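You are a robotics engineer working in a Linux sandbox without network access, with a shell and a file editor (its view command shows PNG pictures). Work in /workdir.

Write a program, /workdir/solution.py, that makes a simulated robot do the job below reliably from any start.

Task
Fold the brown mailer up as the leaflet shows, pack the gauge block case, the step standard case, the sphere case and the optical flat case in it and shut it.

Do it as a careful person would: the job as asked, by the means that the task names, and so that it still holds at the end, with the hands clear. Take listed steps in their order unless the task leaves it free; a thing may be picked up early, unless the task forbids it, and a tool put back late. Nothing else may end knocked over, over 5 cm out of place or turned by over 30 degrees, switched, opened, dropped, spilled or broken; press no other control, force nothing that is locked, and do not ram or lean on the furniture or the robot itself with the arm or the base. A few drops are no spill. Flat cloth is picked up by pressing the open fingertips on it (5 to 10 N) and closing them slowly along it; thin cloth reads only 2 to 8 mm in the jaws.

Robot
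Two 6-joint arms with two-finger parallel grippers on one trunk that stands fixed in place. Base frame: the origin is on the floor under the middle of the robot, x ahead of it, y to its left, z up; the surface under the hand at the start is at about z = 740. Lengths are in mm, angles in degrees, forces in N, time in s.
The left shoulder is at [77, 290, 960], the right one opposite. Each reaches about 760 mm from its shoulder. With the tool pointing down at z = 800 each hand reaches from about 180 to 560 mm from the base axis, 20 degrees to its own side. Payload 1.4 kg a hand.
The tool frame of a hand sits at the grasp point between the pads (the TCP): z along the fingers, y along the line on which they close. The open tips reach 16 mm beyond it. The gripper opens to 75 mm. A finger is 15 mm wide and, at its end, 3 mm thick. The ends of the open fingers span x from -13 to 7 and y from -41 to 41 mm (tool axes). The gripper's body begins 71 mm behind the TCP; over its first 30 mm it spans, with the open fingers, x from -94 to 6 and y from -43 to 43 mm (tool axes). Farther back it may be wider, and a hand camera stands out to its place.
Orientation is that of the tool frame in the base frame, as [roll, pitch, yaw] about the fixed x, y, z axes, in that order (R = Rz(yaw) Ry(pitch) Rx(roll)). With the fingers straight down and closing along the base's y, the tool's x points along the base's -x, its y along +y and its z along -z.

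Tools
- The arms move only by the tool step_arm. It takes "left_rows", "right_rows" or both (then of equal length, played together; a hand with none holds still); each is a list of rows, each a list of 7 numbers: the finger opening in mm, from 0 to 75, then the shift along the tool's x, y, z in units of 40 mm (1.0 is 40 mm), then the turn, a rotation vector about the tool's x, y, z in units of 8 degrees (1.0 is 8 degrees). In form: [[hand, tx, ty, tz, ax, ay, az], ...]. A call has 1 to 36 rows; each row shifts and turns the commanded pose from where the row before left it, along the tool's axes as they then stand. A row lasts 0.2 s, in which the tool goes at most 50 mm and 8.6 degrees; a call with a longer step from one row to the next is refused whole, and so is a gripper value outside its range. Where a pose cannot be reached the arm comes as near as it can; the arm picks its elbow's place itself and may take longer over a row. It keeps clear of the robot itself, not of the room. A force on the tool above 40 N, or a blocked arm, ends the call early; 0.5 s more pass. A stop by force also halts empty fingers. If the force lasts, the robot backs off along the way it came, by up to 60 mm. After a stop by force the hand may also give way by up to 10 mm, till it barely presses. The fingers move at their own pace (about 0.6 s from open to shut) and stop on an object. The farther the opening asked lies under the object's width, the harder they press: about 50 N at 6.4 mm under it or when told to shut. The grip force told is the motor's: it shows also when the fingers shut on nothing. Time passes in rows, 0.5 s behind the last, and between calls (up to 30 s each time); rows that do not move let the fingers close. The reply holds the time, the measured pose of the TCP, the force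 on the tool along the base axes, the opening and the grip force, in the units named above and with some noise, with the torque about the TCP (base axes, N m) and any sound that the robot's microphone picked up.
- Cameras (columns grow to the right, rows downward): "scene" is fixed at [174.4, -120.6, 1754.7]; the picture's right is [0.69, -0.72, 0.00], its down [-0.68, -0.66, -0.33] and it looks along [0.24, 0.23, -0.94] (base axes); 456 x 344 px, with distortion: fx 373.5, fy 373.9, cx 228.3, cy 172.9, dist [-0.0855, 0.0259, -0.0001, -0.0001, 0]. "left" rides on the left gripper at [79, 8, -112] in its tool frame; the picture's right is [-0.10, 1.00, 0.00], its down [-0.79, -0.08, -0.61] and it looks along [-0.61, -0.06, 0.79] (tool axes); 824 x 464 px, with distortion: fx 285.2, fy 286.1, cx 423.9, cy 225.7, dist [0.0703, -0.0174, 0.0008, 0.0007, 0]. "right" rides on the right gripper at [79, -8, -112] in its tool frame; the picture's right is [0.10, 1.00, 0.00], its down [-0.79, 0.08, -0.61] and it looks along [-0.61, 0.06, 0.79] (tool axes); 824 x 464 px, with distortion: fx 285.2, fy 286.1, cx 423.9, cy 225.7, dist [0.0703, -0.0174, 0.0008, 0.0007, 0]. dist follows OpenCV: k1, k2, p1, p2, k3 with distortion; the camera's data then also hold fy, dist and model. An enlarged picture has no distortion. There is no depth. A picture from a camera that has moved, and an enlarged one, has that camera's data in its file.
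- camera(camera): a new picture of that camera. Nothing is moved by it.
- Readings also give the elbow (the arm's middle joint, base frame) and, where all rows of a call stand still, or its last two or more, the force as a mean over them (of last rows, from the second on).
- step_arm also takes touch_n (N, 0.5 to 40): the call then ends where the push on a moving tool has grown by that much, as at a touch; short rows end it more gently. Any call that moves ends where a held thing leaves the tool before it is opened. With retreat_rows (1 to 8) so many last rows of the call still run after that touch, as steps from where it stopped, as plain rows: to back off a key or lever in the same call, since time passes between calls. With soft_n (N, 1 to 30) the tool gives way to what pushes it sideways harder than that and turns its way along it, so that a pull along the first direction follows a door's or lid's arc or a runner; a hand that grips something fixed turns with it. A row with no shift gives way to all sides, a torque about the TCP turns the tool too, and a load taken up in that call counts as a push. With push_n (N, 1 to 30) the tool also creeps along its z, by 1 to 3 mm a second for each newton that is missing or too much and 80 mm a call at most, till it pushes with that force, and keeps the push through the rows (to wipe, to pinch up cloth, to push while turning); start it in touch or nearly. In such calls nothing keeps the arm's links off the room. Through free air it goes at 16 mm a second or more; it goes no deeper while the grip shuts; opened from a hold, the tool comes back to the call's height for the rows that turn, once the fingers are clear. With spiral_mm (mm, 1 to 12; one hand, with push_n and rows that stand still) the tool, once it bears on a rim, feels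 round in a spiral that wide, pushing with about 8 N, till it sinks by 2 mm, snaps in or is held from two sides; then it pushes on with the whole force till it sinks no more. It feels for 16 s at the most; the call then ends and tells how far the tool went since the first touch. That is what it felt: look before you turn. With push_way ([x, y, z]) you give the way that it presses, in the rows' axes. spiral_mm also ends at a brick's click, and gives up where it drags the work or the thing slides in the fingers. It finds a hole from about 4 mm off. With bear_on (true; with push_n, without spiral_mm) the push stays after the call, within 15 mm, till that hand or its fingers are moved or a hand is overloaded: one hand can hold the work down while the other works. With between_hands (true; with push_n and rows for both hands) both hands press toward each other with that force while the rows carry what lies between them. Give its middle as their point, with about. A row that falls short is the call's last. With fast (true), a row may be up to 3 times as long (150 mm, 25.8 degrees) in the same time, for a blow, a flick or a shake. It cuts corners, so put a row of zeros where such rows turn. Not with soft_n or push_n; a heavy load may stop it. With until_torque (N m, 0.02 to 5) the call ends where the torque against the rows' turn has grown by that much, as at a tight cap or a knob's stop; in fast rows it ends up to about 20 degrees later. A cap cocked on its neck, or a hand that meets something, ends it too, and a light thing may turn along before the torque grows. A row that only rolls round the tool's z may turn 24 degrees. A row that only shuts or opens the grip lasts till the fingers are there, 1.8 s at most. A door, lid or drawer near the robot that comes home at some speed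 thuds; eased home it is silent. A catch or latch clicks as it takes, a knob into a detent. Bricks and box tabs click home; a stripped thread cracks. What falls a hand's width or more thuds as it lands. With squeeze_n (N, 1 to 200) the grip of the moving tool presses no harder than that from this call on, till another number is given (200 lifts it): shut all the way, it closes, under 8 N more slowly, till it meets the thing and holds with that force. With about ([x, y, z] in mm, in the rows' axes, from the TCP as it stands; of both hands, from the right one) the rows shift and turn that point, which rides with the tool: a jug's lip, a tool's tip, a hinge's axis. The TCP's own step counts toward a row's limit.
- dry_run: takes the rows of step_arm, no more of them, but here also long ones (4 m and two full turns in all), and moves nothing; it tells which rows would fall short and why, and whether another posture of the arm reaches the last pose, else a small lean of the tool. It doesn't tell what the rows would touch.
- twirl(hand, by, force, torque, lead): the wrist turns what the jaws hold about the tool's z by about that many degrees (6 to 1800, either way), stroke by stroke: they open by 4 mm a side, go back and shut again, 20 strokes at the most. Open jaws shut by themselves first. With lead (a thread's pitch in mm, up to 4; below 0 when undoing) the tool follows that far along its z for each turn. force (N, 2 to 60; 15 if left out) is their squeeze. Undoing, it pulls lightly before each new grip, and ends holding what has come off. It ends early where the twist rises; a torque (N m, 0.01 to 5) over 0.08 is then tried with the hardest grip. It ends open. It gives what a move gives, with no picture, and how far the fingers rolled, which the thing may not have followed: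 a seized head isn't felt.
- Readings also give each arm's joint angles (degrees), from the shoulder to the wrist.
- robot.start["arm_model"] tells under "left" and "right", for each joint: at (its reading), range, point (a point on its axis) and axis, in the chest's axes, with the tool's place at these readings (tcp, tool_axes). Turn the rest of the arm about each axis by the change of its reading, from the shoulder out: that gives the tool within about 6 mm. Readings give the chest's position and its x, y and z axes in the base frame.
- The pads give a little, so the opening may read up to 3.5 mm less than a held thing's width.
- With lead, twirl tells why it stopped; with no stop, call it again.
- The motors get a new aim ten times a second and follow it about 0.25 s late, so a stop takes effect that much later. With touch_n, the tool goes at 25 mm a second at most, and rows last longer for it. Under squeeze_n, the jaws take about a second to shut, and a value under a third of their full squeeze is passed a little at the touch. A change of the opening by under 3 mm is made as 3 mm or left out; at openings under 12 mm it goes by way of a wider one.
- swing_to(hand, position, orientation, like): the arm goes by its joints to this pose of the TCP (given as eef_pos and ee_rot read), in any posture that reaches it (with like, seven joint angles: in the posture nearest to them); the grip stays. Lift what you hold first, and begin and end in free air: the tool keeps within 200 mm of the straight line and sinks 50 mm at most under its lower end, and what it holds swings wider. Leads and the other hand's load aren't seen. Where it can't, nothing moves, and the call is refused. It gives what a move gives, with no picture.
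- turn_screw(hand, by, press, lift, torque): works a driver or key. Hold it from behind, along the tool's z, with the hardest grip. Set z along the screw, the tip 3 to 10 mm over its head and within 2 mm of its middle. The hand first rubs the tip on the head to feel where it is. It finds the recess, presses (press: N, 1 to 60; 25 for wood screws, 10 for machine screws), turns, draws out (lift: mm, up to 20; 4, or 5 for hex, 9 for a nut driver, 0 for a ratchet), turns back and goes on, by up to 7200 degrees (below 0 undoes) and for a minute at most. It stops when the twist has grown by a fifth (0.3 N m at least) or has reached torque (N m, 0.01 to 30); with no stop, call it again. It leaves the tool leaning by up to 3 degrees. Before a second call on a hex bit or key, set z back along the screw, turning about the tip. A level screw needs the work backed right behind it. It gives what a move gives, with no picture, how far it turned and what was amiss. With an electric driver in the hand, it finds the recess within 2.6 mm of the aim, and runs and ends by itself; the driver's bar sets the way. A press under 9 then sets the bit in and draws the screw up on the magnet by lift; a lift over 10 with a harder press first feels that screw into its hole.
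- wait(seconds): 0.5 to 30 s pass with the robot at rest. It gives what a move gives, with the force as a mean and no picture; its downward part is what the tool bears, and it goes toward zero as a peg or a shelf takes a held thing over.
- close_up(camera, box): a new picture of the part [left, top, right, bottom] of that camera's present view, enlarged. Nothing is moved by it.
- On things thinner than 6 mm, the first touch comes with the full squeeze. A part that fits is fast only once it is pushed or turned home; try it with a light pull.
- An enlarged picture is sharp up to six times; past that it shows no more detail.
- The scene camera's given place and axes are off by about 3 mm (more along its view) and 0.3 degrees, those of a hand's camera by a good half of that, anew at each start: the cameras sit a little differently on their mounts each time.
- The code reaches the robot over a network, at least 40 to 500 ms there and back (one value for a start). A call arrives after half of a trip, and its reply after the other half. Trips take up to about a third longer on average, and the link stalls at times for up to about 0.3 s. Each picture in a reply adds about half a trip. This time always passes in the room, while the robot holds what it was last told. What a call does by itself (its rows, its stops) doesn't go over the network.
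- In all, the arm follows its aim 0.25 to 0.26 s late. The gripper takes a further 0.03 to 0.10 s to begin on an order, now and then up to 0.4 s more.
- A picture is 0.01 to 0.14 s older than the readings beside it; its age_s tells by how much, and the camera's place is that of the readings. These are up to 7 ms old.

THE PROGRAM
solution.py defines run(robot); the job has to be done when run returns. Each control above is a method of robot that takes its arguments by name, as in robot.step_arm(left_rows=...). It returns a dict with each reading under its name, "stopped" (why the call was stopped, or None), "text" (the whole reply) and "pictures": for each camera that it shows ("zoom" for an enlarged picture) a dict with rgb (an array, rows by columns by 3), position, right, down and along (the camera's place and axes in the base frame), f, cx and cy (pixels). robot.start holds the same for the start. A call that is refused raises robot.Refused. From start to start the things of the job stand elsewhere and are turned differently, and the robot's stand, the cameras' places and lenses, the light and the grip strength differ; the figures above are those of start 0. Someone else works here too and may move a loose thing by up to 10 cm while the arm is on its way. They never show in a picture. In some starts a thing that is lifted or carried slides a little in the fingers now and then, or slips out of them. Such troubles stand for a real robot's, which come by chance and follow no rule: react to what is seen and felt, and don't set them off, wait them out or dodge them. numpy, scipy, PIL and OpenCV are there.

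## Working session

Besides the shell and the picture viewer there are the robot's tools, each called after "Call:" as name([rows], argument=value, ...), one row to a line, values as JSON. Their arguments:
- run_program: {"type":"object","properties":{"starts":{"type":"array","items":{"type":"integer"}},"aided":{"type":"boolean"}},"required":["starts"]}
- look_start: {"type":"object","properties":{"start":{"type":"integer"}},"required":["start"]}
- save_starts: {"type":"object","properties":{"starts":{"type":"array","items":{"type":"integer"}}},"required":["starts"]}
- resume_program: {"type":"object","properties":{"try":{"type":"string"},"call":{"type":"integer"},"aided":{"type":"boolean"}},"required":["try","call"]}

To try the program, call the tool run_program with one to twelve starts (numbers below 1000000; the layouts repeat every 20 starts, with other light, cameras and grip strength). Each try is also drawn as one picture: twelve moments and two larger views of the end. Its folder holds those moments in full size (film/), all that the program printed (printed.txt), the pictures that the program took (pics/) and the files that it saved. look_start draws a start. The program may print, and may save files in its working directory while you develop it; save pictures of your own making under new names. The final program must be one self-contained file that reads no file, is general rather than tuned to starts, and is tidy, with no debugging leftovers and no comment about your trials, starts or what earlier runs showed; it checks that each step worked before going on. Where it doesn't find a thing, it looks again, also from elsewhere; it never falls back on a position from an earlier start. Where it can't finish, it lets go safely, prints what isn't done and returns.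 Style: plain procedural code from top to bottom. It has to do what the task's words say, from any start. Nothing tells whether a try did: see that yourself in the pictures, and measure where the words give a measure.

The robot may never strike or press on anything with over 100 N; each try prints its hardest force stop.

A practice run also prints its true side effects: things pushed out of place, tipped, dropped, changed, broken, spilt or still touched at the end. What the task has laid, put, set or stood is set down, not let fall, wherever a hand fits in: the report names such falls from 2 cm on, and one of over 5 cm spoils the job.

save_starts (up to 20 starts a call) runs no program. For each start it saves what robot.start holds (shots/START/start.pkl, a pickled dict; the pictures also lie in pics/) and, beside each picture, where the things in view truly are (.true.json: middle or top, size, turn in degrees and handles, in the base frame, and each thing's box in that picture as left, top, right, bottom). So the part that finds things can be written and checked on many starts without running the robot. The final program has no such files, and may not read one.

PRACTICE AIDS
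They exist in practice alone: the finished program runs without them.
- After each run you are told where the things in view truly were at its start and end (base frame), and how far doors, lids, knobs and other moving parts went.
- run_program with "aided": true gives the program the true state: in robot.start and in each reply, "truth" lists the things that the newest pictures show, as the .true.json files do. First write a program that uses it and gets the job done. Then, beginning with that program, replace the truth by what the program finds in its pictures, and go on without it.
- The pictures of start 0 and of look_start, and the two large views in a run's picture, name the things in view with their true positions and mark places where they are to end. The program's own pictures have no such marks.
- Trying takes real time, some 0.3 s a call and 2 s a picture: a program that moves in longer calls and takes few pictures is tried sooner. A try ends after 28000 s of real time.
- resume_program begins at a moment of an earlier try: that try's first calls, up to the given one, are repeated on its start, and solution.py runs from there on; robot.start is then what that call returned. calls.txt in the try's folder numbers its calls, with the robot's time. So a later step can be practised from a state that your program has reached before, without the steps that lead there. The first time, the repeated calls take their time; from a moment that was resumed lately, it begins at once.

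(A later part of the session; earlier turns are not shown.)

Call:
run_program(starts=[0,3,7,9,14,18,1,5], aided=true)

```text
start 0: the program ran to its end; ended at 1550 s after 721 calls; force stops 0; side effects: none; picture: runs/067_start0/film.png
truly, at the start (base frame, mm): brown mailer middle [403.0, 18.0, 741.0], turned -92.0 degrees; gauge block case middle [297.0, 298.0, 750.0], turned -86.0 degrees; brown mailer inside top [407.0, 18.0, 743.0], turned -92.0 degrees; step standard case middle [411.0, 315.0, 749.0], turned 153.0 degrees; sphere case middle [566.0, -237.0, 752.0], turned 96.0 degrees; optical flat case middle [372.0, -298.0, 749.0], turned -82.0 degrees; brown mailer right front ear middle [317.0, -87.0, 741.0], turned to -0.0 degrees (shut 90.0, open 0.0); brown mailer right wall top middle [397.0, -132.0, 741.0], turned to 0.0 degrees (shut 90.0, open 0.0); brown mailer right inner wall middle [395.0, -163.0, 741.0], turned to 0.0 degrees (shut 90.0, open 0.0); brown mailer right outer wall middle [398.0, -99.0, 741.0], turned to -0.0 degrees (shut 90.0, open 0.0); brown mailer left front ear middle [326.0, 130.0, 741.0], turned to -0.0 degrees (shut 90.0, open 0.0); brown mailer front wall middle [321.0, 22.0, 741.0], turned to 0.0 degrees (shut 90.0, open 0.0); brown mailer left outer wall middle [408.0, 136.0, 741.0], turned to -0.0 degrees (shut 90.0, open 0.0); brown mailer left wall top middle [410.0, 168.0, 741.0], turned to 0.0 degrees (shut 90.0, open 0.0); brown mailer left inner wall middle [411.0, 200.0, 741.0], turned to 0.0 degrees (shut 90.0, open 0.0); brown mailer right back ear middle [480.0, -94.0, 741.0], turned to 0.0 degrees (shut 90.0, open 0.0)
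truly, at the end (base frame, mm): brown mailer middle [423.0, 15.0, 741.0], turned -98.0 degrees; gauge block case middle [534.0, 290.0, 750.0], turned -91.0 degrees; brown mailer inside top [427.0, 15.0, 743.0], turned -98.0 degrees; step standard case middle [533.0, 209.0, 749.0], turned 89.0 degrees; sphere case middle [566.0, -237.0, 752.0], turned 96.0 degrees; optical flat case middle [531.0, -306.0, 749.0], turned -90.0 degrees; brown mailer right lid wing middle [465.0, -90.0, 853.0], turned to 0.1 degrees (shut 90.0, open 0.0); brown mailer left lid wing middle [490.0, 105.0, 853.0], turned to 0.4 degrees (shut 90.0, open 0.0); brown mailer left inner wall middle [442.0, 162.0, 782.0], turned to 50.6 degrees (shut 90.0, open 0.0); brown mailer right wall top middle [411.0, -69.0, 800.0], turned to 81.9 degrees (shut 90.0, open 0.0); brown mailer left wall top middle [442.0, 162.0, 751.0], turned to 37.3 degrees (shut 90.0, open 0.0); brown mailer tuck flap middle [479.0, 8.0, 930.0], turned to -0.6 degrees (shut 90.0, open 0.0); brown mailer left front ear middle [403.0, 104.0, 770.0], turned to 88.7 degrees (shut 90.0, open 0.0); brown mailer right outer wall middle [411.0, -73.0, 771.0], turned to 89.6 degrees (shut 90.0, open 0.0); brown mailer right inner wall middle [412.0, -66.0, 772.0], turned to 97.3 degrees (shut 90.0, open 0.0); brown mailer right back ear middle [442.0, -73.0, 770.0], turned to 89.5 degrees (shut 90.0, open 0.0)
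truly, parts that move: brown mailer right front ear turns from 90 (shut) to 0 (open) degrees: -0 at the start, -6.8 to 155.4 on the way, 89.5 at the end; brown mailer right wall top turns from 90 (shut) to 0 (open) degrees: 0 at the start, -0.3 to 99.1 on the way, 81.9 at the end; brown mailer right inner wall turns from 90 (shut) to 0 (open) degrees: 0 at the start, 0 to 110.8 on the way, 97.3 at the end; brown mailer right outer wall turns from 90 (shut) to 0 (open) degrees: -0 at the start, -0.1 to 91.3 on the way, 89.6 at the end; brown mailer left front ear turns from 90 (shut) to 0 (open) degrees: -0 at the start, -9.5 to 149.7 on the way, 88.7 at the end; brown mailer front wall turns from 90 (shut) to 0 (open) degrees: 0 at the start, 0 to 138.2 on the way, 88.9 at the end; brown mailer left outer wall turns from 90 (shut) to 0 (open) degrees: -0 at the start, -0.1 to 39.3 on the way, 7.4 at the end; brown mailer left wall top turns from 90 (shut) to 0 (open) degrees: 0 at the start, -0.3 to 65.8 on the way, 37.3 at the end
 STOPPED 184 stopped in row 2 (right hand): the held thing left the tool; the commanded pose is now the measured one
FAILED 721 the left side wall did not lock 0@0 1@50 2@122 3@222 4@268 5@350 6@400 7@462

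start 3: the program ran to its end; ended at 149 s after 95 calls; force stops 2, the hardest at 50 N; side effects: none; picture: runs/067_start3/film.png
truly, at the start (base frame, mm): brown mailer middle [445.0, 115.0, 741.0], turned -96.0 degrees; gauge block case middle [659.0, 395.0, 750.0], turned -16.0 degrees; brown mailer inside top [449.0, 115.0, 743.0], turned -96.0 degrees; step standard case middle [413.0, 425.0, 749.0], turned -99.0 degrees; sphere case middle [526.0, -109.0, 752.0], turned -178.0 degrees; optical flat case middle [415.0, -254.0, 749.0], turned -116.0 degrees; brown mailer right front ear middle [353.0, 16.0, 741.0], turned to -0.0 degrees (shut 90.0, open 0.0); brown mailer left front ear middle [376.0, 232.0, 741.0], turned to -0.0 degrees (shut 90.0, open 0.0); brown mailer right inner wall middle [426.0, -66.0, 741.0], turned to 0.0 degrees (shut 90.0, open 0.0); brown mailer right wall top middle [429.0, -34.0, 741.0], turned to 0.0 degrees (shut 90.0, open 0.0); brown mailer right outer wall middle [433.0, -2.0, 741.0], turned to -0.0 degrees (shut 90.0, open 0.0); brown mailer front wall middle [363.0, 124.0, 741.0], turned to 0.0 degrees (shut 90.0, open 0.0); brown mailer left outer wall middle [458.0, 232.0, 741.0], turned to -0.0 degrees (shut 90.0, open 0.0); brown mailer left wall top middle [461.0, 264.0, 741.0], turned to 0.0 degrees (shut 90.0, open 0.0); brown mailer left inner wall middle [465.0, 296.0, 741.0], turned to 0.0 degrees (shut 90.0, open 0.0); brown mailer right back ear middle [515.0, -2.0, 741.0], turned to 0.0 degrees (shut 90.0, open 0.0)
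truly, at the end (base frame, mm): brown mailer middle [446.0, 116.0, 741.0], turned -96.0 degrees; gauge block case middle [659.0, 395.0, 750.0], turned -16.0 degrees; brown mailer inside top [450.0, 116.0, 743.0], turned -96.0 degrees; step standard case middle [413.0, 425.0, 749.0], turned -99.0 degrees; sphere case middle [526.0, -109.0, 752.0], turned -178.0 degrees; optical flat case middle [415.0, -254.0, 749.0], turned -116.0 degrees; blue lens middle [415.0, -370.0, 750.0], turned -90.0 degrees; brown mailer left front ear middle [376.0, 232.0, 741.0], turned to -0.0 degrees (shut 90.0, open 0.0); scratched gold lens middle [395.0, -450.0, 750.0], turned -90.0 degrees; brown mailer left inner wall middle [465.0, 297.0, 742.0], turned to -0.0 degrees (shut 90.0, open 0.0); brown mailer left wall top middle [461.0, 265.0, 742.0], turned to -0.0 degrees (shut 90.0, open 0.0); brown mailer left outer wall middle [458.0, 233.0, 742.0], turned to 0.0 degrees (shut 90.0, open 0.0); red stop ring middle [495.0, -370.0, 750.0], turned -90.0 degrees; brown mailer front wall middle [364.0, 124.0, 741.0], turned to 0.0 degrees (shut 90.0, open 0.0); brown mailer right inner wall middle [428.0, -65.0, 742.0], turned to 0.0 degrees (shut 90.0, open 0.0); brown mailer left back ear middle [538.0, 216.0, 742.0], turned to 0.1 degrees (shut 90.0, open 0.0)
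truly, parts that move: brown mailer right front ear turns from 90 (shut) to 0 (open) degrees: -0 at the start, -0 to -0 on the way, 0 at the end; brown mailer left front ear turns from 90 (shut) to 0 (open) degrees: -0 at the start, -0 to -0 on the way, -0 at the end; brown mailer right inner wall turns from 90 (shut) to 0 (open) degrees: 0 at the start, 0 to 0 on the way, 0 at the end; brown mailer right wall top turns from 90 (shut) to 0 (open) degrees: 0 at the start, 0 to 0 on the way, 0 at the end; brown mailer right outer wall turns from 90 (shut) to 0 (open) degrees: -0 at the start, -0 to 0.3 on the way, 0.3 at the end; brown mailer front wall turns from 90 (shut) to 0 (open) degrees: 0 at the start, 0 to 0 on the way, 0 at the end; brown mailer left outer wall turns from 90 (shut) to 0 (open) degrees: -0 at the start, -0 to -0 on the way, 0 at the end; brown mailer left wall top turns from 90 (shut) to 0 (open) degrees: 0 at the start, 0 to 0 on the way, -0 at the end
 STOPPED 60 stopped in row 12 (right hand): the force on the tool passed its limit at 48 N (the readings are from after th
 STOPPED 63 stopped in row 9 (right hand): the force on the tool passed its limit at 50 N (the readings are from after the
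FAILED 95 the sphere case was not found 0@0 1@50

start 7: the program ran to its end; ended at 1625 s after 905 calls; force stops 2, the hardest at 40 N; side effects: cal box is still touched; picture: runs/067_start7/film.png
truly, at the start (base frame, mm): brown mailer middle [309.0, 15.0, 741.0], turned -68.0 degrees; gauge block case middle [275.0, 268.0, 750.0], turned -159.0 degrees; brown mailer inside top [312.0, 16.0, 743.0], turned -68.0 degrees; step standard case middle [410.0, 301.0, 749.0], turned -40.0 degrees; sphere case middle [494.0, -179.0, 752.0], turned 74.0 degrees; optical flat case middle [297.0, -245.0, 749.0], turned 89.0 degrees; brown mailer left back ear middle [343.0, 146.0, 741.0], turned to 0.0 degrees (shut 90.0, open 0.0); brown mailer right front ear middle [274.0, -117.0, 741.0], turned to -0.0 degrees (shut 90.0, open 0.0); brown mailer right outer wall middle [353.0, -94.0, 741.0], turned to -0.0 degrees (shut 90.0, open 0.0); brown mailer right wall top middle [365.0, -124.0, 741.0], turned to 0.0 degrees (shut 90.0, open 0.0); brown mailer left lid wing middle [424.0, 168.0, 741.0], turned to 0.0 degrees (shut 90.0, open 0.0); brown mailer right inner wall middle [377.0, -153.0, 741.0], turned to 0.0 degrees (shut 90.0, open 0.0); brown mailer left outer wall middle [264.0, 124.0, 741.0], turned to -0.0 degrees (shut 90.0, open 0.0); brown mailer left wall top middle [252.0, 153.0, 741.0], turned to 0.0 degrees (shut 90.0, open 0.0); brown mailer back wall middle [386.0, 46.0, 741.0], turned to -0.0 degrees (shut 90.0, open 0.0); brown mailer left inner wall middle [240.0, 183.0, 741.0], turned to 0.0 degrees (shut 90.0, open 0.0)
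truly, at the end (base frame, mm): brown mailer middle [279.0, 28.0, 741.0], turned -126.0 degrees; gauge block case middle [531.0, 231.0, 750.0], turned -90.0 degrees; brown mailer inside top [282.0, 26.0, 743.0], turned -126.0 degrees; step standard case middle [529.0, 310.0, 749.0], turned -90.0 degrees; sphere case middle [551.0, -225.0, 752.0], turned 89.0 degrees; optical flat case middle [530.0, -300.0, 749.0], turned -89.0 degrees; brown mailer front wall middle [226.0, 66.0, 768.0], turned to 68.9 degrees (shut 90.0, open 0.0); brown mailer left front ear middle [297.0, 128.0, 775.0], turned to 72.4 degrees (shut 90.0, open 0.0); brown mailer left back ear middle [360.0, 76.0, 774.0], turned to 85.7 degrees (shut 90.0, open 0.0); brown mailer left outer wall middle [347.0, 124.0, 742.0], turned to 0.1 degrees (shut 90.0, open 0.0); brown mailer back wall middle [329.0, -8.0, 770.0], turned to 74.9 degrees (shut 90.0, open 0.0); brown mailer left wall top middle [366.0, 150.0, 742.0], turned to -0.0 degrees (shut 90.0, open 0.0); brown mailer right front ear middle [188.0, -23.0, 775.0], turned to 65.2 degrees (shut 90.0, open 0.0); brown mailer right back ear middle [259.0, -66.0, 774.0], turned to 82.5 degrees (shut 90.0, open 0.0); brown mailer lid middle [343.0, -18.0, 849.0], turned to 4.2 degrees (shut 90.0, open 0.0); brown mailer left lid wing middle [400.0, 62.0, 850.0], turned to 0.0 degrees (shut 90.0, open 0.0)
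truly, parts that move: brown mailer left back ear turns from 90 (shut) to 0 (open) degrees: 0 at the start, -10.4 to 150.5 on the way, 85.7 at the end; brown mailer right front ear turns from 90 (shut) to 0 (open) degrees: -0 at the start, -7.4 to 150.7 on the way, 65.2 at the end; brown mailer right outer wall turns from 90 (shut) to 0 (open) degrees: -0 at the start, -4.2 to 43.5 on the way, 4.4 at the end; brown mailer right wall top turns from 90 (shut) to 0 (open) degrees: 0 at the start, -0.3 to 154.9 on the way, 154.7 at the end; brown mailer left lid wing turns from 90 (shut) to 0 (open) degrees: 0 at the start, 0 to 0.1 on the way, 0 at the end; brown mailer right inner wall turns from 90 (shut) to 0 (open) degrees: 0 at the start, 0 to 26.1 on the way, 23.9 at the end; brown mailer left outer wall turns from 90 (shut) to 0 (open) degrees: -0 at the start, -0 to 1.1 on the way, 0.1 at the end; brown mailer left wall top turns from 90 (shut) to 0 (open) degrees: 0 at the start, -0.2 to 0.2 on the way, -0 at the end
 STOPPED 122 stopped in row 8 (left hand): the force on the tool passed its limit at 40 N (the readings are from after the 
 STOPPED 442 stopped in row 6 (left hand): the force on the tool passed its limit at 40 N (the readings are from after the 
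 STOPPED 612 stopped in row 12 (right hand): the arm was blocked (arm near the robot's body); the commanded pose is now the
 STOPPED 699 stopped in row 10 (right hand): the arm was blocked (arm near the robot's body); the commanded pose is now the
FAILED 905 the right side wall did not lock 0@0 1@44 2@186 3@216 4@270 5@346 6@394

start 9: the program ran to its end; ended at 1296 s after 708 calls; force stops 1, the hardest at 40 N; side effects: none; picture: runs/067_start9/film.png
truly, at the start (base frame, mm): brown mailer middle [457.0, 136.0, 741.0], turned -85.0 degrees; gauge block case middle [460.0, 476.0, 750.0], turned -59.0 degrees; brown mailer inside top [461.0, 137.0, 743.0], turned -85.0 degrees; step standard case middle [346.0, 323.0, 749.0], turned -115.0 degrees; sphere case middle [537.0, -274.0, 752.0], turned -94.0 degrees; optical flat case middle [463.0, -247.0, 749.0], turned -160.0 degrees; brown mailer left front ear middle [366.0, 238.0, 741.0], turned to -0.0 degrees (shut 90.0, open 0.0); brown mailer front wall middle [374.0, 129.0, 741.0], turned to 0.0 degrees (shut 90.0, open 0.0); brown mailer left outer wall middle [447.0, 253.0, 741.0], turned to -0.0 degrees (shut 90.0, open 0.0); brown mailer left wall top middle [444.0, 286.0, 741.0], turned to 0.0 degrees (shut 90.0, open 0.0); brown mailer left inner wall middle [441.0, 317.0, 741.0], turned to 0.0 degrees (shut 90.0, open 0.0); brown mailer right front ear middle [385.0, 21.0, 741.0], turned to -0.0 degrees (shut 90.0, open 0.0); brown mailer left back ear middle [529.0, 251.0, 741.0], turned to 0.0 degrees (shut 90.0, open 0.0); brown mailer back wall middle [540.0, 143.0, 741.0], turned to -0.0 degrees (shut 90.0, open 0.0); brown mailer right inner wall middle [472.0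, -45.0, 741.0], turned to 0.0 degrees (shut 90.0, open 0.0); brown mailer right wall top middle [469.0, -13.0, 741.0], turned to 0.0 degrees (shut 90.0, open 0.0)
truly, at the end (base frame, mm): brown mailer middle [393.0, -10.0, 741.0], turned -89.0 degrees; gauge block case middle [460.0, 476.0, 750.0], turned -59.0 degrees; brown mailer inside top [397.0, -10.0, 743.0], turned -89.0 degrees; step standard case middle [525.0, 207.0, 749.0], turned -90.0 degrees; sphere case middle [554.0, -228.0, 752.0], turned -92.0 degrees; optical flat case middle [606.0, -226.0, 749.0], turned -89.0 degrees; brown mailer left lid wing middle [467.0, 89.0, 851.0], turned to -0.5 degrees (shut 90.0, open 0.0); brown mailer right lid wing middle [468.0, -107.0, 851.0], turned to -0.2 degrees (shut 90.0, open 0.0); brown mailer right inner wall middle [395.0, -138.0, 772.0], turned to 58.5 degrees (shut 90.0, open 0.0); brown mailer left inner wall middle [392.0, 172.0, 742.0], turned to 0.2 degrees (shut 90.0, open 0.0); brown mailer right wall top middle [395.0, -157.0, 749.0], turned to 72.5 degrees (shut 90.0, open 0.0); brown mailer right front ear middle [360.0, -96.0, 772.0], turned to 88.2 degrees (shut 90.0, open 0.0); brown mailer left front ear middle [358.0, 76.0, 772.0], turned to 88.1 degrees (shut 90.0, open 0.0); brown mailer left wall top middle [392.0, 140.0, 742.0], turned to -0.2 degrees (shut 90.0, open 0.0); brown mailer left back ear middle [429.0, 77.0, 773.0], turned to 85.9 degrees (shut 90.0, open 0.0); brown mailer right back ear middle [430.0, -95.0, 773.0], turned to 87.5 degrees (shut 90.0, open 0.0)
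truly, parts that move: brown mailer left front ear turns from 90 (shut) to 0 (open) degrees: -0 at the start, -9.5 to 149.2 on the way, 88.1 at the end; brown mailer front wall turns from 90 (shut) to 0 (open) degrees: 0 at the start, 0 to 138.4 on the way, 82.1 at the end; brown mailer left outer wall turns from 90 (shut) to 0 (open) degrees: -0 at the start, -0 to 1.6 on the way, 0.1 at the end; brown mailer left wall top turns from 90 (shut) to 0 (open) degrees: 0 at the start, -0.2 to 0 on the way, -0.2 at the end; brown mailer left inner wall turns from 90 (shut) to 0 (open) degrees: 0 at the start, 0 to 0.2 on the way, 0.2 at the end; brown mailer right front ear turns from 90 (shut) to 0 (open) degrees: -0 at the start, -7.1 to 148.4 on the way, 88.2 at the end; brown mailer left back ear turns from 90 (shut) to 0 (open) degrees: 0 at the start, -10.7 to 145.5 on the way, 85.9 at the end; brown mailer back wall turns from 90 (shut) to 0 (open) degrees: -0 at the start, -0 to 139.3 on the way, 79.2 at the end
 STOPPED 554 stopped in row 1 (left hand): the force on the tool passed its limit at 40 N (the readings are from after the 
FAILED 708 the right side wall did not lock 0@0 1@44 2@155 3@227 4@272 5@349 6@408

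start 14: the program ran to its end; ended at 1522 s after 699 calls; force stops 1, the hardest at 40 N; side effects: none; picture: runs/067_start14/film.png
truly, at the start (base frame, mm): brown mailer middle [460.0, 93.0, 741.0], turned -114.0 degrees; gauge block case middle [487.0, 339.0, 750.0], turned -145.0 degrees; brown mailer inside top [464.0, 91.0, 743.0], turned -114.0 degrees; step standard case middle [396.0, 322.0, 749.0], turned 56.0 degrees; sphere case middle [484.0, -133.0, 752.0], turned -13.0 degrees; optical flat case middle [408.0, -203.0, 749.0], turned -7.0 degrees; brown mailer right front ear middle [341.0, 27.0, 741.0], turned to -0.0 degrees (shut 90.0, open 0.0); brown mailer right inner wall middle [385.0, -73.0, 741.0], turned to 0.0 degrees (shut 90.0, open 0.0); brown mailer right wall top middle [398.0, -44.0, 741.0], turned to 0.0 degrees (shut 90.0, open 0.0); brown mailer right outer wall middle [412.0, -14.0, 741.0], turned to -0.0 degrees (shut 90.0, open 0.0); brown mailer left front ear middle [430.0, 225.0, 741.0], turned to -0.0 degrees (shut 90.0, open 0.0); brown mailer front wall middle [385.0, 127.0, 741.0], turned to 0.0 degrees (shut 90.0, open 0.0); brown mailer left outer wall middle [508.0, 200.0, 741.0], turned to -0.0 degrees (shut 90.0, open 0.0); brown mailer right back ear middle [490.0, -40.0, 741.0], turned to 0.0 degrees (shut 90.0, open 0.0); brown mailer left wall top middle [522.0, 229.0, 741.0], turned to 0.0 degrees (shut 90.0, open 0.0); brown mailer left inner wall middle [535.0, 258.0, 741.0], turned to 0.0 degrees (shut 90.0, open 0.0)
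truly, at the end (base frame, mm): brown mailer middle [419.0, -41.0, 741.0], turned -92.0 degrees; gauge block case middle [560.0, 340.0, 750.0], turned -91.0 degrees; brown mailer inside top [423.0, -41.0, 743.0], turned -92.0 degrees; step standard case middle [534.0, 202.0, 749.0], turned 90.0 degrees; sphere case middle [548.0, -231.0, 752.0], turned 1.0 degrees; optical flat case middle [545.0, -298.0, 749.0], turned -89.0 degrees; brown mailer right lid wing middle [490.0, -142.0, 851.0], turned to 0.0 degrees (shut 90.0, open 0.0); brown mailer right inner wall middle [415.0, -184.0, 778.0], turned to 4.1 degrees (shut 90.0, open 0.0); brown mailer left lid wing middle [496.0, 55.0, 851.0], turned to 0.5 degrees (shut 90.0, open 0.0); brown mailer right wall top middle [415.0, -187.0, 747.0], turned to 91.5 degrees (shut 90.0, open 0.0); brown mailer left inner wall middle [425.0, 140.0, 743.0], turned to 0.0 degrees (shut 90.0, open 0.0); brown mailer right front ear middle [382.0, -125.0, 772.0], turned to 89.3 degrees (shut 90.0, open 0.0); brown mailer left front ear middle [388.0, 45.0, 772.0], turned to 89.0 degrees (shut 90.0, open 0.0); brown mailer left wall top middle [424.0, 109.0, 742.0], turned to -0.1 degrees (shut 90.0, open 0.0); brown mailer right back ear middle [453.0, -128.0, 773.0], turned to 87.0 degrees (shut 90.0, open 0.0); brown mailer right outer wall middle [416.0, -159.0, 742.0], turned to 1.4 degrees (shut 90.0, open 0.0)
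truly, parts that move: brown mailer right front ear turns from 90 (shut) to 0 (open) degrees: -0 at the start, -6.8 to 158.4 on the way, 89.3 at the end; brown mailer right inner wall turns from 90 (shut) to 0 (open) degrees: 0 at the start, -0.4 to 18.4 on the way, 4.1 at the end; brown mailer right wall top turns from 90 (shut) to 0 (open) degrees: 0 at the start, -0.3 to 157.4 on the way, 91.5 at the end; brown mailer right outer wall turns from 90 (shut) to 0 (open) degrees: -0 at the start, -5.2 to 21.2 on the way, 1.4 at the end; brown mailer left front ear turns from 90 (shut) to 0 (open) degrees: -0 at the start, -8.9 to 151.2 on the way, 89 at the end; brown mailer front wall turns from 90 (shut) to 0 (open) degrees: 0 at the start, 0 to 138.2 on the way, 82.2 at the end; brown mailer left outer wall turns from 90 (shut) to 0 (open) degrees: -0 at the start, -0.3 to 2.1 on the way, 0.9 at the end; brown mailer right back ear turns from 90 (shut) to 0 (open) degrees: 0 at the start, -1 to 146.7 on the way, 87 at the end
 STOPPED 474 stopped in row 2 (left hand): the force on the tool passed its limit at 40 N (the readings are from after the 
FAILED 699 the right side wall did not lock 0@0 1@46 2@191 3@247 4@289 5@351 6@403

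start 18: the program ran to its end; ended at 1083 s after 606 calls; force stops 1, the hardest at 43 N; side effects: cal flat was dropped, not set down; optical flat case was let fall 8 cm into its place; picture: runs/067_start18/film.png
truly, at the start (base frame, mm): brown mailer middle [391.0, 29.0, 741.0], turned -125.0 degrees; gauge block case middle [359.0, 322.0, 750.0], turned -27.0 degrees; brown mailer inside top [394.0, 27.0, 743.0], turned -125.0 degrees; step standard case middle [520.0, 373.0, 749.0], turned 106.0 degrees; sphere case middle [363.0, -320.0, 752.0], turned 50.0 degrees; optical flat case middle [338.0, -235.0, 749.0], turned -96.0 degrees; brown mailer right wall top middle [304.0, -93.0, 741.0], turned to 0.0 degrees (shut 90.0, open 0.0); brown mailer right inner wall middle [285.0, -119.0, 741.0], turned to 0.0 degrees (shut 90.0, open 0.0); brown mailer right outer wall middle [322.0, -66.0, 741.0], turned to -0.0 degrees (shut 90.0, open 0.0); brown mailer right back ear middle [394.0, -106.0, 741.0], turned to 0.0 degrees (shut 90.0, open 0.0); brown mailer right front ear middle [261.0, -12.0, 741.0], turned to -0.0 degrees (shut 90.0, open 0.0); brown mailer right lid wing middle [468.0, -146.0, 741.0], turned to 0.0 degrees (shut 90.0, open 0.0); brown mailer back wall middle [458.0, -19.0, 741.0], turned to -0.0 degrees (shut 90.0, open 0.0); brown mailer front wall middle [323.0, 77.0, 741.0], turned to 0.0 degrees (shut 90.0, open 0.0); brown mailer left front ear middle [387.0, 165.0, 741.0], turned to -0.0 degrees (shut 90.0, open 0.0); brown mailer lid middle [524.0, -66.0, 741.0], turned to -0.0 degrees (shut 90.0, open 0.0)
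truly, at the end (base frame, mm): brown mailer middle [304.0, 101.0, 741.0], turned -136.0 degrees; gauge block case middle [319.0, 136.0, 753.0], turned -131.0 degrees; brown mailer inside top [307.0, 98.0, 743.0], turned -136.0 degrees; step standard case middle [462.0, 84.0, 758.0], turned -34.0 degrees; sphere case middle [437.0, -113.0, 752.0], turned -10.0 degrees; optical flat case middle [325.0, -67.0, 749.0], turned 99.0 degrees; brown mailer left lid wing middle [410.0, 133.0, 853.0], turned to -1.1 degrees (shut 90.0, open 0.0); brown mailer left wall top middle [365.0, 160.0, 800.0], turned to 84.7 degrees (shut 90.0, open 0.0); brown mailer tuck flap middle [336.0, 67.0, 929.0], turned to -0.1 degrees (shut 90.0, open 0.0); brown mailer left outer wall middle [367.0, 162.0, 771.0], turned to 89.5 degrees (shut 90.0, open 0.0); brown mailer left front ear middle [343.0, 182.0, 769.0], turned to 89.5 degrees (shut 90.0, open 0.0); brown mailer left inner wall middle [362.0, 157.0, 772.0], turned to 94.5 degrees (shut 90.0, open 0.0); brown mailer lid middle [339.0, 64.0, 852.0], turned to 1.4 degrees (shut 90.0, open 0.0); brown mailer right lid wing middle [269.0, -4.0, 852.0], turned to -0.3 degrees (shut 90.0, open 0.0); brown mailer front wall middle [266.0, 139.0, 770.0], turned to 89.5 degrees (shut 90.0, open 0.0); brown mailer back wall middle [341.0, 62.0, 771.0], turned to 91.2 degrees (shut 90.0, open 0.0)
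truly, parts that move: brown mailer right wall top turns from 90 (shut) to 0 (open) degrees: 0 at the start, -0.4 to 100.2 on the way, 80.7 at the end; brown mailer right inner wall turns from 90 (shut) to 0 (open) degrees: 0 at the start, -0.9 to 111.8 on the way, 98.5 at the end; brown mailer right outer wall turns from 90 (shut) to 0 (open) degrees: -0 at the start, -0 to 91.5 on the way, 89.6 at the end; brown mailer right back ear turns from 90 (shut) to 0 (open) degrees: 0 at the start, -1.1 to 149.3 on the way, 89.5 at the end; brown mailer right front ear turns from 90 (shut) to 0 (open) degrees: -0 at the start, -7.8 to 150.9 on the way, 89.5 at the end; brown mailer right lid wing turns from 90 (shut) to 0 (open) degrees: 0 at the start, -2.5 to 0.2 on the way, -0.3 at the end; brown mailer back wall turns from 90 (shut) to 0 (open) degrees: -0 at the start, -0 to 139.5 on the way, 91.2 at the end; brown mailer front wall turns from 90 (shut) to 0 (open) degrees: 0 at the start, 0 to 138.6 on the way, 89.5 at the end
 STOPPED 430 stopped in row 5 (right hand): the held thing left the tool; the commanded pose is now the measured one
 STOPPED 477 stopped in row 3 (left hand): the held thing left the tool; the commanded pose is now the measured one
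 STOPPED 590 stopped in row 7 (right hand): the arm was blocked (hand on something outside); the commanded pose is now the 
 STOPPED 591 stopped in row 3 (right hand): the force on the tool passed its limit at 43 N (the readings are from after the
FAILED 606 the mailer was lost from sight, or is out of shape 0@0 1@54 2@155 3@228 4@271 5@339 6@387 7@447 8@493 9@517 10@544 11@569

start 1: the program ran to its end; ended at 1317 s after 700 calls; force stops 0; side effects: none; picture: runs/067_start1/film.png
truly, at the start (base frame, mm): brown mailer middle [343.0, 46.0, 741.0], turned -88.0 degrees; gauge block case middle [347.0, 321.0, 750.0], turned 68.0 degrees; brown mailer inside top [347.0, 46.0, 743.0], turned -88.0 degrees; step standard case middle [446.0, 356.0, 749.0], turned -26.0 degrees; sphere case middle [340.0, -231.0, 752.0], turned -42.0 degrees; optical flat case middle [547.0, -231.0, 749.0], turned 130.0 degrees; brown mailer right wall top middle [349.0, -103.0, 741.0], turned to 0.0 degrees (shut 90.0, open 0.0); brown mailer left inner wall middle [336.0, 228.0, 741.0], turned to 0.0 degrees (shut 90.0, open 0.0); brown mailer right inner wall middle [350.0, -135.0, 741.0], turned to 0.0 degrees (shut 90.0, open 0.0); brown mailer right outer wall middle [348.0, -71.0, 741.0], turned to -0.0 degrees (shut 90.0, open 0.0); brown mailer left wall top middle [338.0, 196.0, 741.0], turned to 0.0 degrees (shut 90.0, open 0.0); brown mailer right front ear middle [266.0, -65.0, 741.0], turned to -0.0 degrees (shut 90.0, open 0.0); brown mailer left outer wall middle [339.0, 164.0, 741.0], turned to -0.0 degrees (shut 90.0, open 0.0); brown mailer left back ear middle [421.0, 158.0, 741.0], turned to 0.0 degrees (shut 90.0, open 0.0); brown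 mailer right back ear middle [429.0, -59.0, 741.0], turned to 0.0 degrees (shut 90.0, open 0.0); brown mailer left front ear middle [258.0, 152.0, 741.0], turned to -0.0 degrees (shut 90.0, open 0.0)
truly, at the end (base frame, mm): brown mailer middle [402.0, -19.0, 741.0], turned -90.0 degrees; gauge block case middle [533.0, 290.0, 750.0], turned 89.0 degrees; brown mailer inside top [406.0, -19.0, 743.0], turned -90.0 degrees; step standard case middle [538.0, 212.0, 749.0], turned -91.0 degrees; sphere case middle [531.0, -305.0, 752.0], turned -90.0 degrees; optical flat case middle [552.0, -226.0, 749.0], turned 90.0 degrees; brown mailer left lid wing middle [472.0, 79.0, 851.0], turned to 0.0 degrees (shut 90.0, open 0.0); brown mailer right lid wing middle [473.0, -117.0, 851.0], turned to 0.1 degrees (shut 90.0, open 0.0); brown mailer right wall top middle [403.0, -143.0, 790.0], turned to 44.8 degrees (shut 90.0, open 0.0); brown mailer right inner wall middle [403.0, -115.0, 801.0], turned to 68.3 degrees (shut 90.0, open 0.0); brown mailer left inner wall middle [402.0, 162.0, 742.0], turned to 0.1 degrees (shut 90.0, open 0.0); brown mailer right outer wall middle [403.0, -126.0, 764.0], turned to 51.4 degrees (shut 90.0, open 0.0); brown mailer right front ear middle [368.0, -105.0, 772.0], turned to 88.6 degrees (shut 90.0, open 0.0); brown mailer left front ear middle [368.0, 66.0, 772.0], turned to 88.5 degrees (shut 90.0, open 0.0); brown mailer left wall top middle [402.0, 131.0, 742.0], turned to -0.2 degrees (shut 90.0, open 0.0); brown mailer left back ear middle [437.0, 66.0, 772.0], turned to 89.6 degrees (shut 90.0, open 0.0)
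truly, parts that move: brown mailer right wall top turns from 90 (shut) to 0 (open) degrees: 0 at the start, -0.2 to 78.9 on the way, 44.8 at the end; brown mailer left inner wall turns from 90 (shut) to 0 (open) degrees: 0 at the start, 0 to 0.3 on the way, 0.1 at the end; brown mailer right inner wall turns from 90 (shut) to 0 (open) degrees: 0 at the start, -0.1 to 114.2 on the way, 68.3 at the end; brown mailer right outer wall turns from 90 (shut) to 0 (open) degrees: -0 at the start, -0.1 to 91 on the way, 51.4 at the end; brown mailer left wall top turns from 90 (shut) to 0 (open) degrees: 0 at the start, -0.3 to 0 on the way, -0.2 at the end; brown mailer right front ear turns from 90 (shut) to 0 (open) degrees: -0 at the start, -6.7 to 150.1 on the way, 88.6 at the end; brown mailer left outer wall turns from 90 (shut) to 0 (open) degrees: -0 at the start, -0 to 0.9 on the way, 0.2 at the end; brown mailer left back ear turns from 90 (shut) to 0 (open) degrees: 0 at the start, -11.3 to 151.1 on the way, 89.6 at the end
FAILED 700 the right side wall did not lock 0@0 1@50 2@149 3@247 4@292 5@370 6@428

start 5: the program ran to its end; ended at 1662 s after 1009 calls; force stops 2, the hardest at 44 N; side effects: none; picture: runs/067_start5/film.png
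truly, at the start (base frame, mm): brown mailer middle [375.0, 67.0, 741.0], turned -94.0 degrees; gauge block case middle [394.0, 355.0, 750.0], turned -175.0 degrees; brown mailer inside top [379.0, 67.0, 743.0], turned -94.0 degrees; step standard case middle [292.0, 260.0, 749.0], turned -97.0 degrees; sphere case middle [601.0, -185.0, 752.0], turned 36.0 degrees; optical flat case middle [516.0, -161.0, 749.0], turned 13.0 degrees; scratched gold lens middle [345.0, -500.0, 750.0], turned -90.0 degrees; blue lens middle [365.0, -420.0, 750.0], turned -90.0 degrees; red stop ring middle [445.0, -420.0, 750.0], turned -90.0 degrees; probe hood middle [535.0, -420.0, 772.0], turned -90.0 degrees; brown mailer left front ear middle [302.0, 182.0, 741.0], turned to -0.0 degrees (shut 90.0, open 0.0); brown mailer left outer wall middle [384.0, 184.0, 741.0], turned to -0.0 degrees (shut 90.0, open 0.0); brown mailer front wall middle [293.0, 73.0, 741.0], turned to 0.0 degrees (shut 90.0, open 0.0); brown mailer left wall top middle [386.0, 217.0, 741.0], turned to 0.0 degrees (shut 90.0, open 0.0); brown mailer left inner wall middle [389.0, 248.0, 741.0], turned to 0.0 degrees (shut 90.0, open 0.0); brown mailer left back ear middle [465.0, 169.0, 741.0], turned to 0.0 degrees (shut 90.0, open 0.0)
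truly, at the end (base frame, mm): brown mailer middle [303.0, -27.0, 741.0], turned -110.0 degrees; gauge block case middle [518.0, 287.0, 750.0], turned 91.0 degrees; brown mailer inside top [306.0, -28.0, 743.0], turned -110.0 degrees; step standard case middle [518.0, 207.0, 749.0], turned -90.0 degrees; sphere case middle [532.0, -293.0, 752.0], turned 0.0 degrees; optical flat case middle [546.0, -224.0, 749.0], turned -89.0 degrees; brown mailer right lid wing middle [338.0, -144.0, 851.0], turned to -0.8 degrees (shut 90.0, open 0.0); brown mailer right wall top middle [259.0, -148.0, 786.0], turned to 56.8 degrees (shut 90.0, open 0.0); brown mailer right inner wall middle [268.0, -123.0, 800.0], turned to 56.8 degrees (shut 90.0, open 0.0); brown mailer tuck flap middle [382.0, -56.0, 927.0], turned to -1.2 degrees (shut 90.0, open 0.0); brown mailer left front ear middle [296.0, 77.0, 774.0], turned to 62.0 degrees (shut 90.0, open 0.0); brown mailer left lid wing middle [403.0, 41.0, 851.0], turned to 0.4 degrees (shut 90.0, open 0.0); brown mailer right back ear middle [307.0, -120.0, 773.0], turned to 87.2 degrees (shut 90.0, open 0.0); brown mailer right outer wall middle [266.0, -130.0, 762.0], turned to 44.8 degrees (shut 90.0, open 0.0); brown mailer lid middle [371.0, -51.0, 850.0], turned to 1.1 degrees (shut 90.0, open 0.0); brown mailer left inner wall middle [363.0, 144.0, 742.0], turned to -0.0 degrees (shut 90.0, open 0.0)
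truly, parts that move: brown mailer left front ear turns from 90 (shut) to 0 (open) degrees: -0 at the start, -9.2 to 157 on the way, 62 at the end; brown mailer left outer wall turns from 90 (shut) to 0 (open) degrees: -0 at the start, -0 to 1.6 on the way, 0 at the end; brown mailer front wall turns from 90 (shut) to 0 (open) degrees: 0 at the start, 0 to 138.2 on the way, 74.3 at the end; brown mailer left wall top turns from 90 (shut) to 0 (open) degrees: 0 at the start, -0.3 to 0.1 on the way, -0 at the end; brown mailer left inner wall turns from 90 (shut) to 0 (open) degrees: 0 at the start, 0 to 0.3 on the way, -0 at the end; brown mailer left back ear turns from 90 (shut) to 0 (open) degrees: 0 at the start, -9.4 to 152.8 on the way, 77.1 at the end; brown mailer right inner wall turns from 90 (shut) to 0 (open) degrees: 0 at the start, 0 to 104.5 on the way, 56.8 at the end; brown mailer right wall top turns from 90 (shut) to 0 (open) degrees: 0 at the start, -0.2 to 96.6 on the way, 56.8 at the end
 STOPPED 512 stopped in row 5 (right hand): the held thing left the tool; the commanded pose is now the measured one
 STOPPED 514 stopped in row 6 (right hand): the force on the tool passed its limit at 41 N (the readings are from after the
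 STOPPED 519 stopped in row 9 (right hand): the force on the tool passed its limit at 44 N (the readings are from after the
FAILED 1009 the right side wall did not lock 0@0 1@54 2@164 3@261 4@315 5@384 6@443
```

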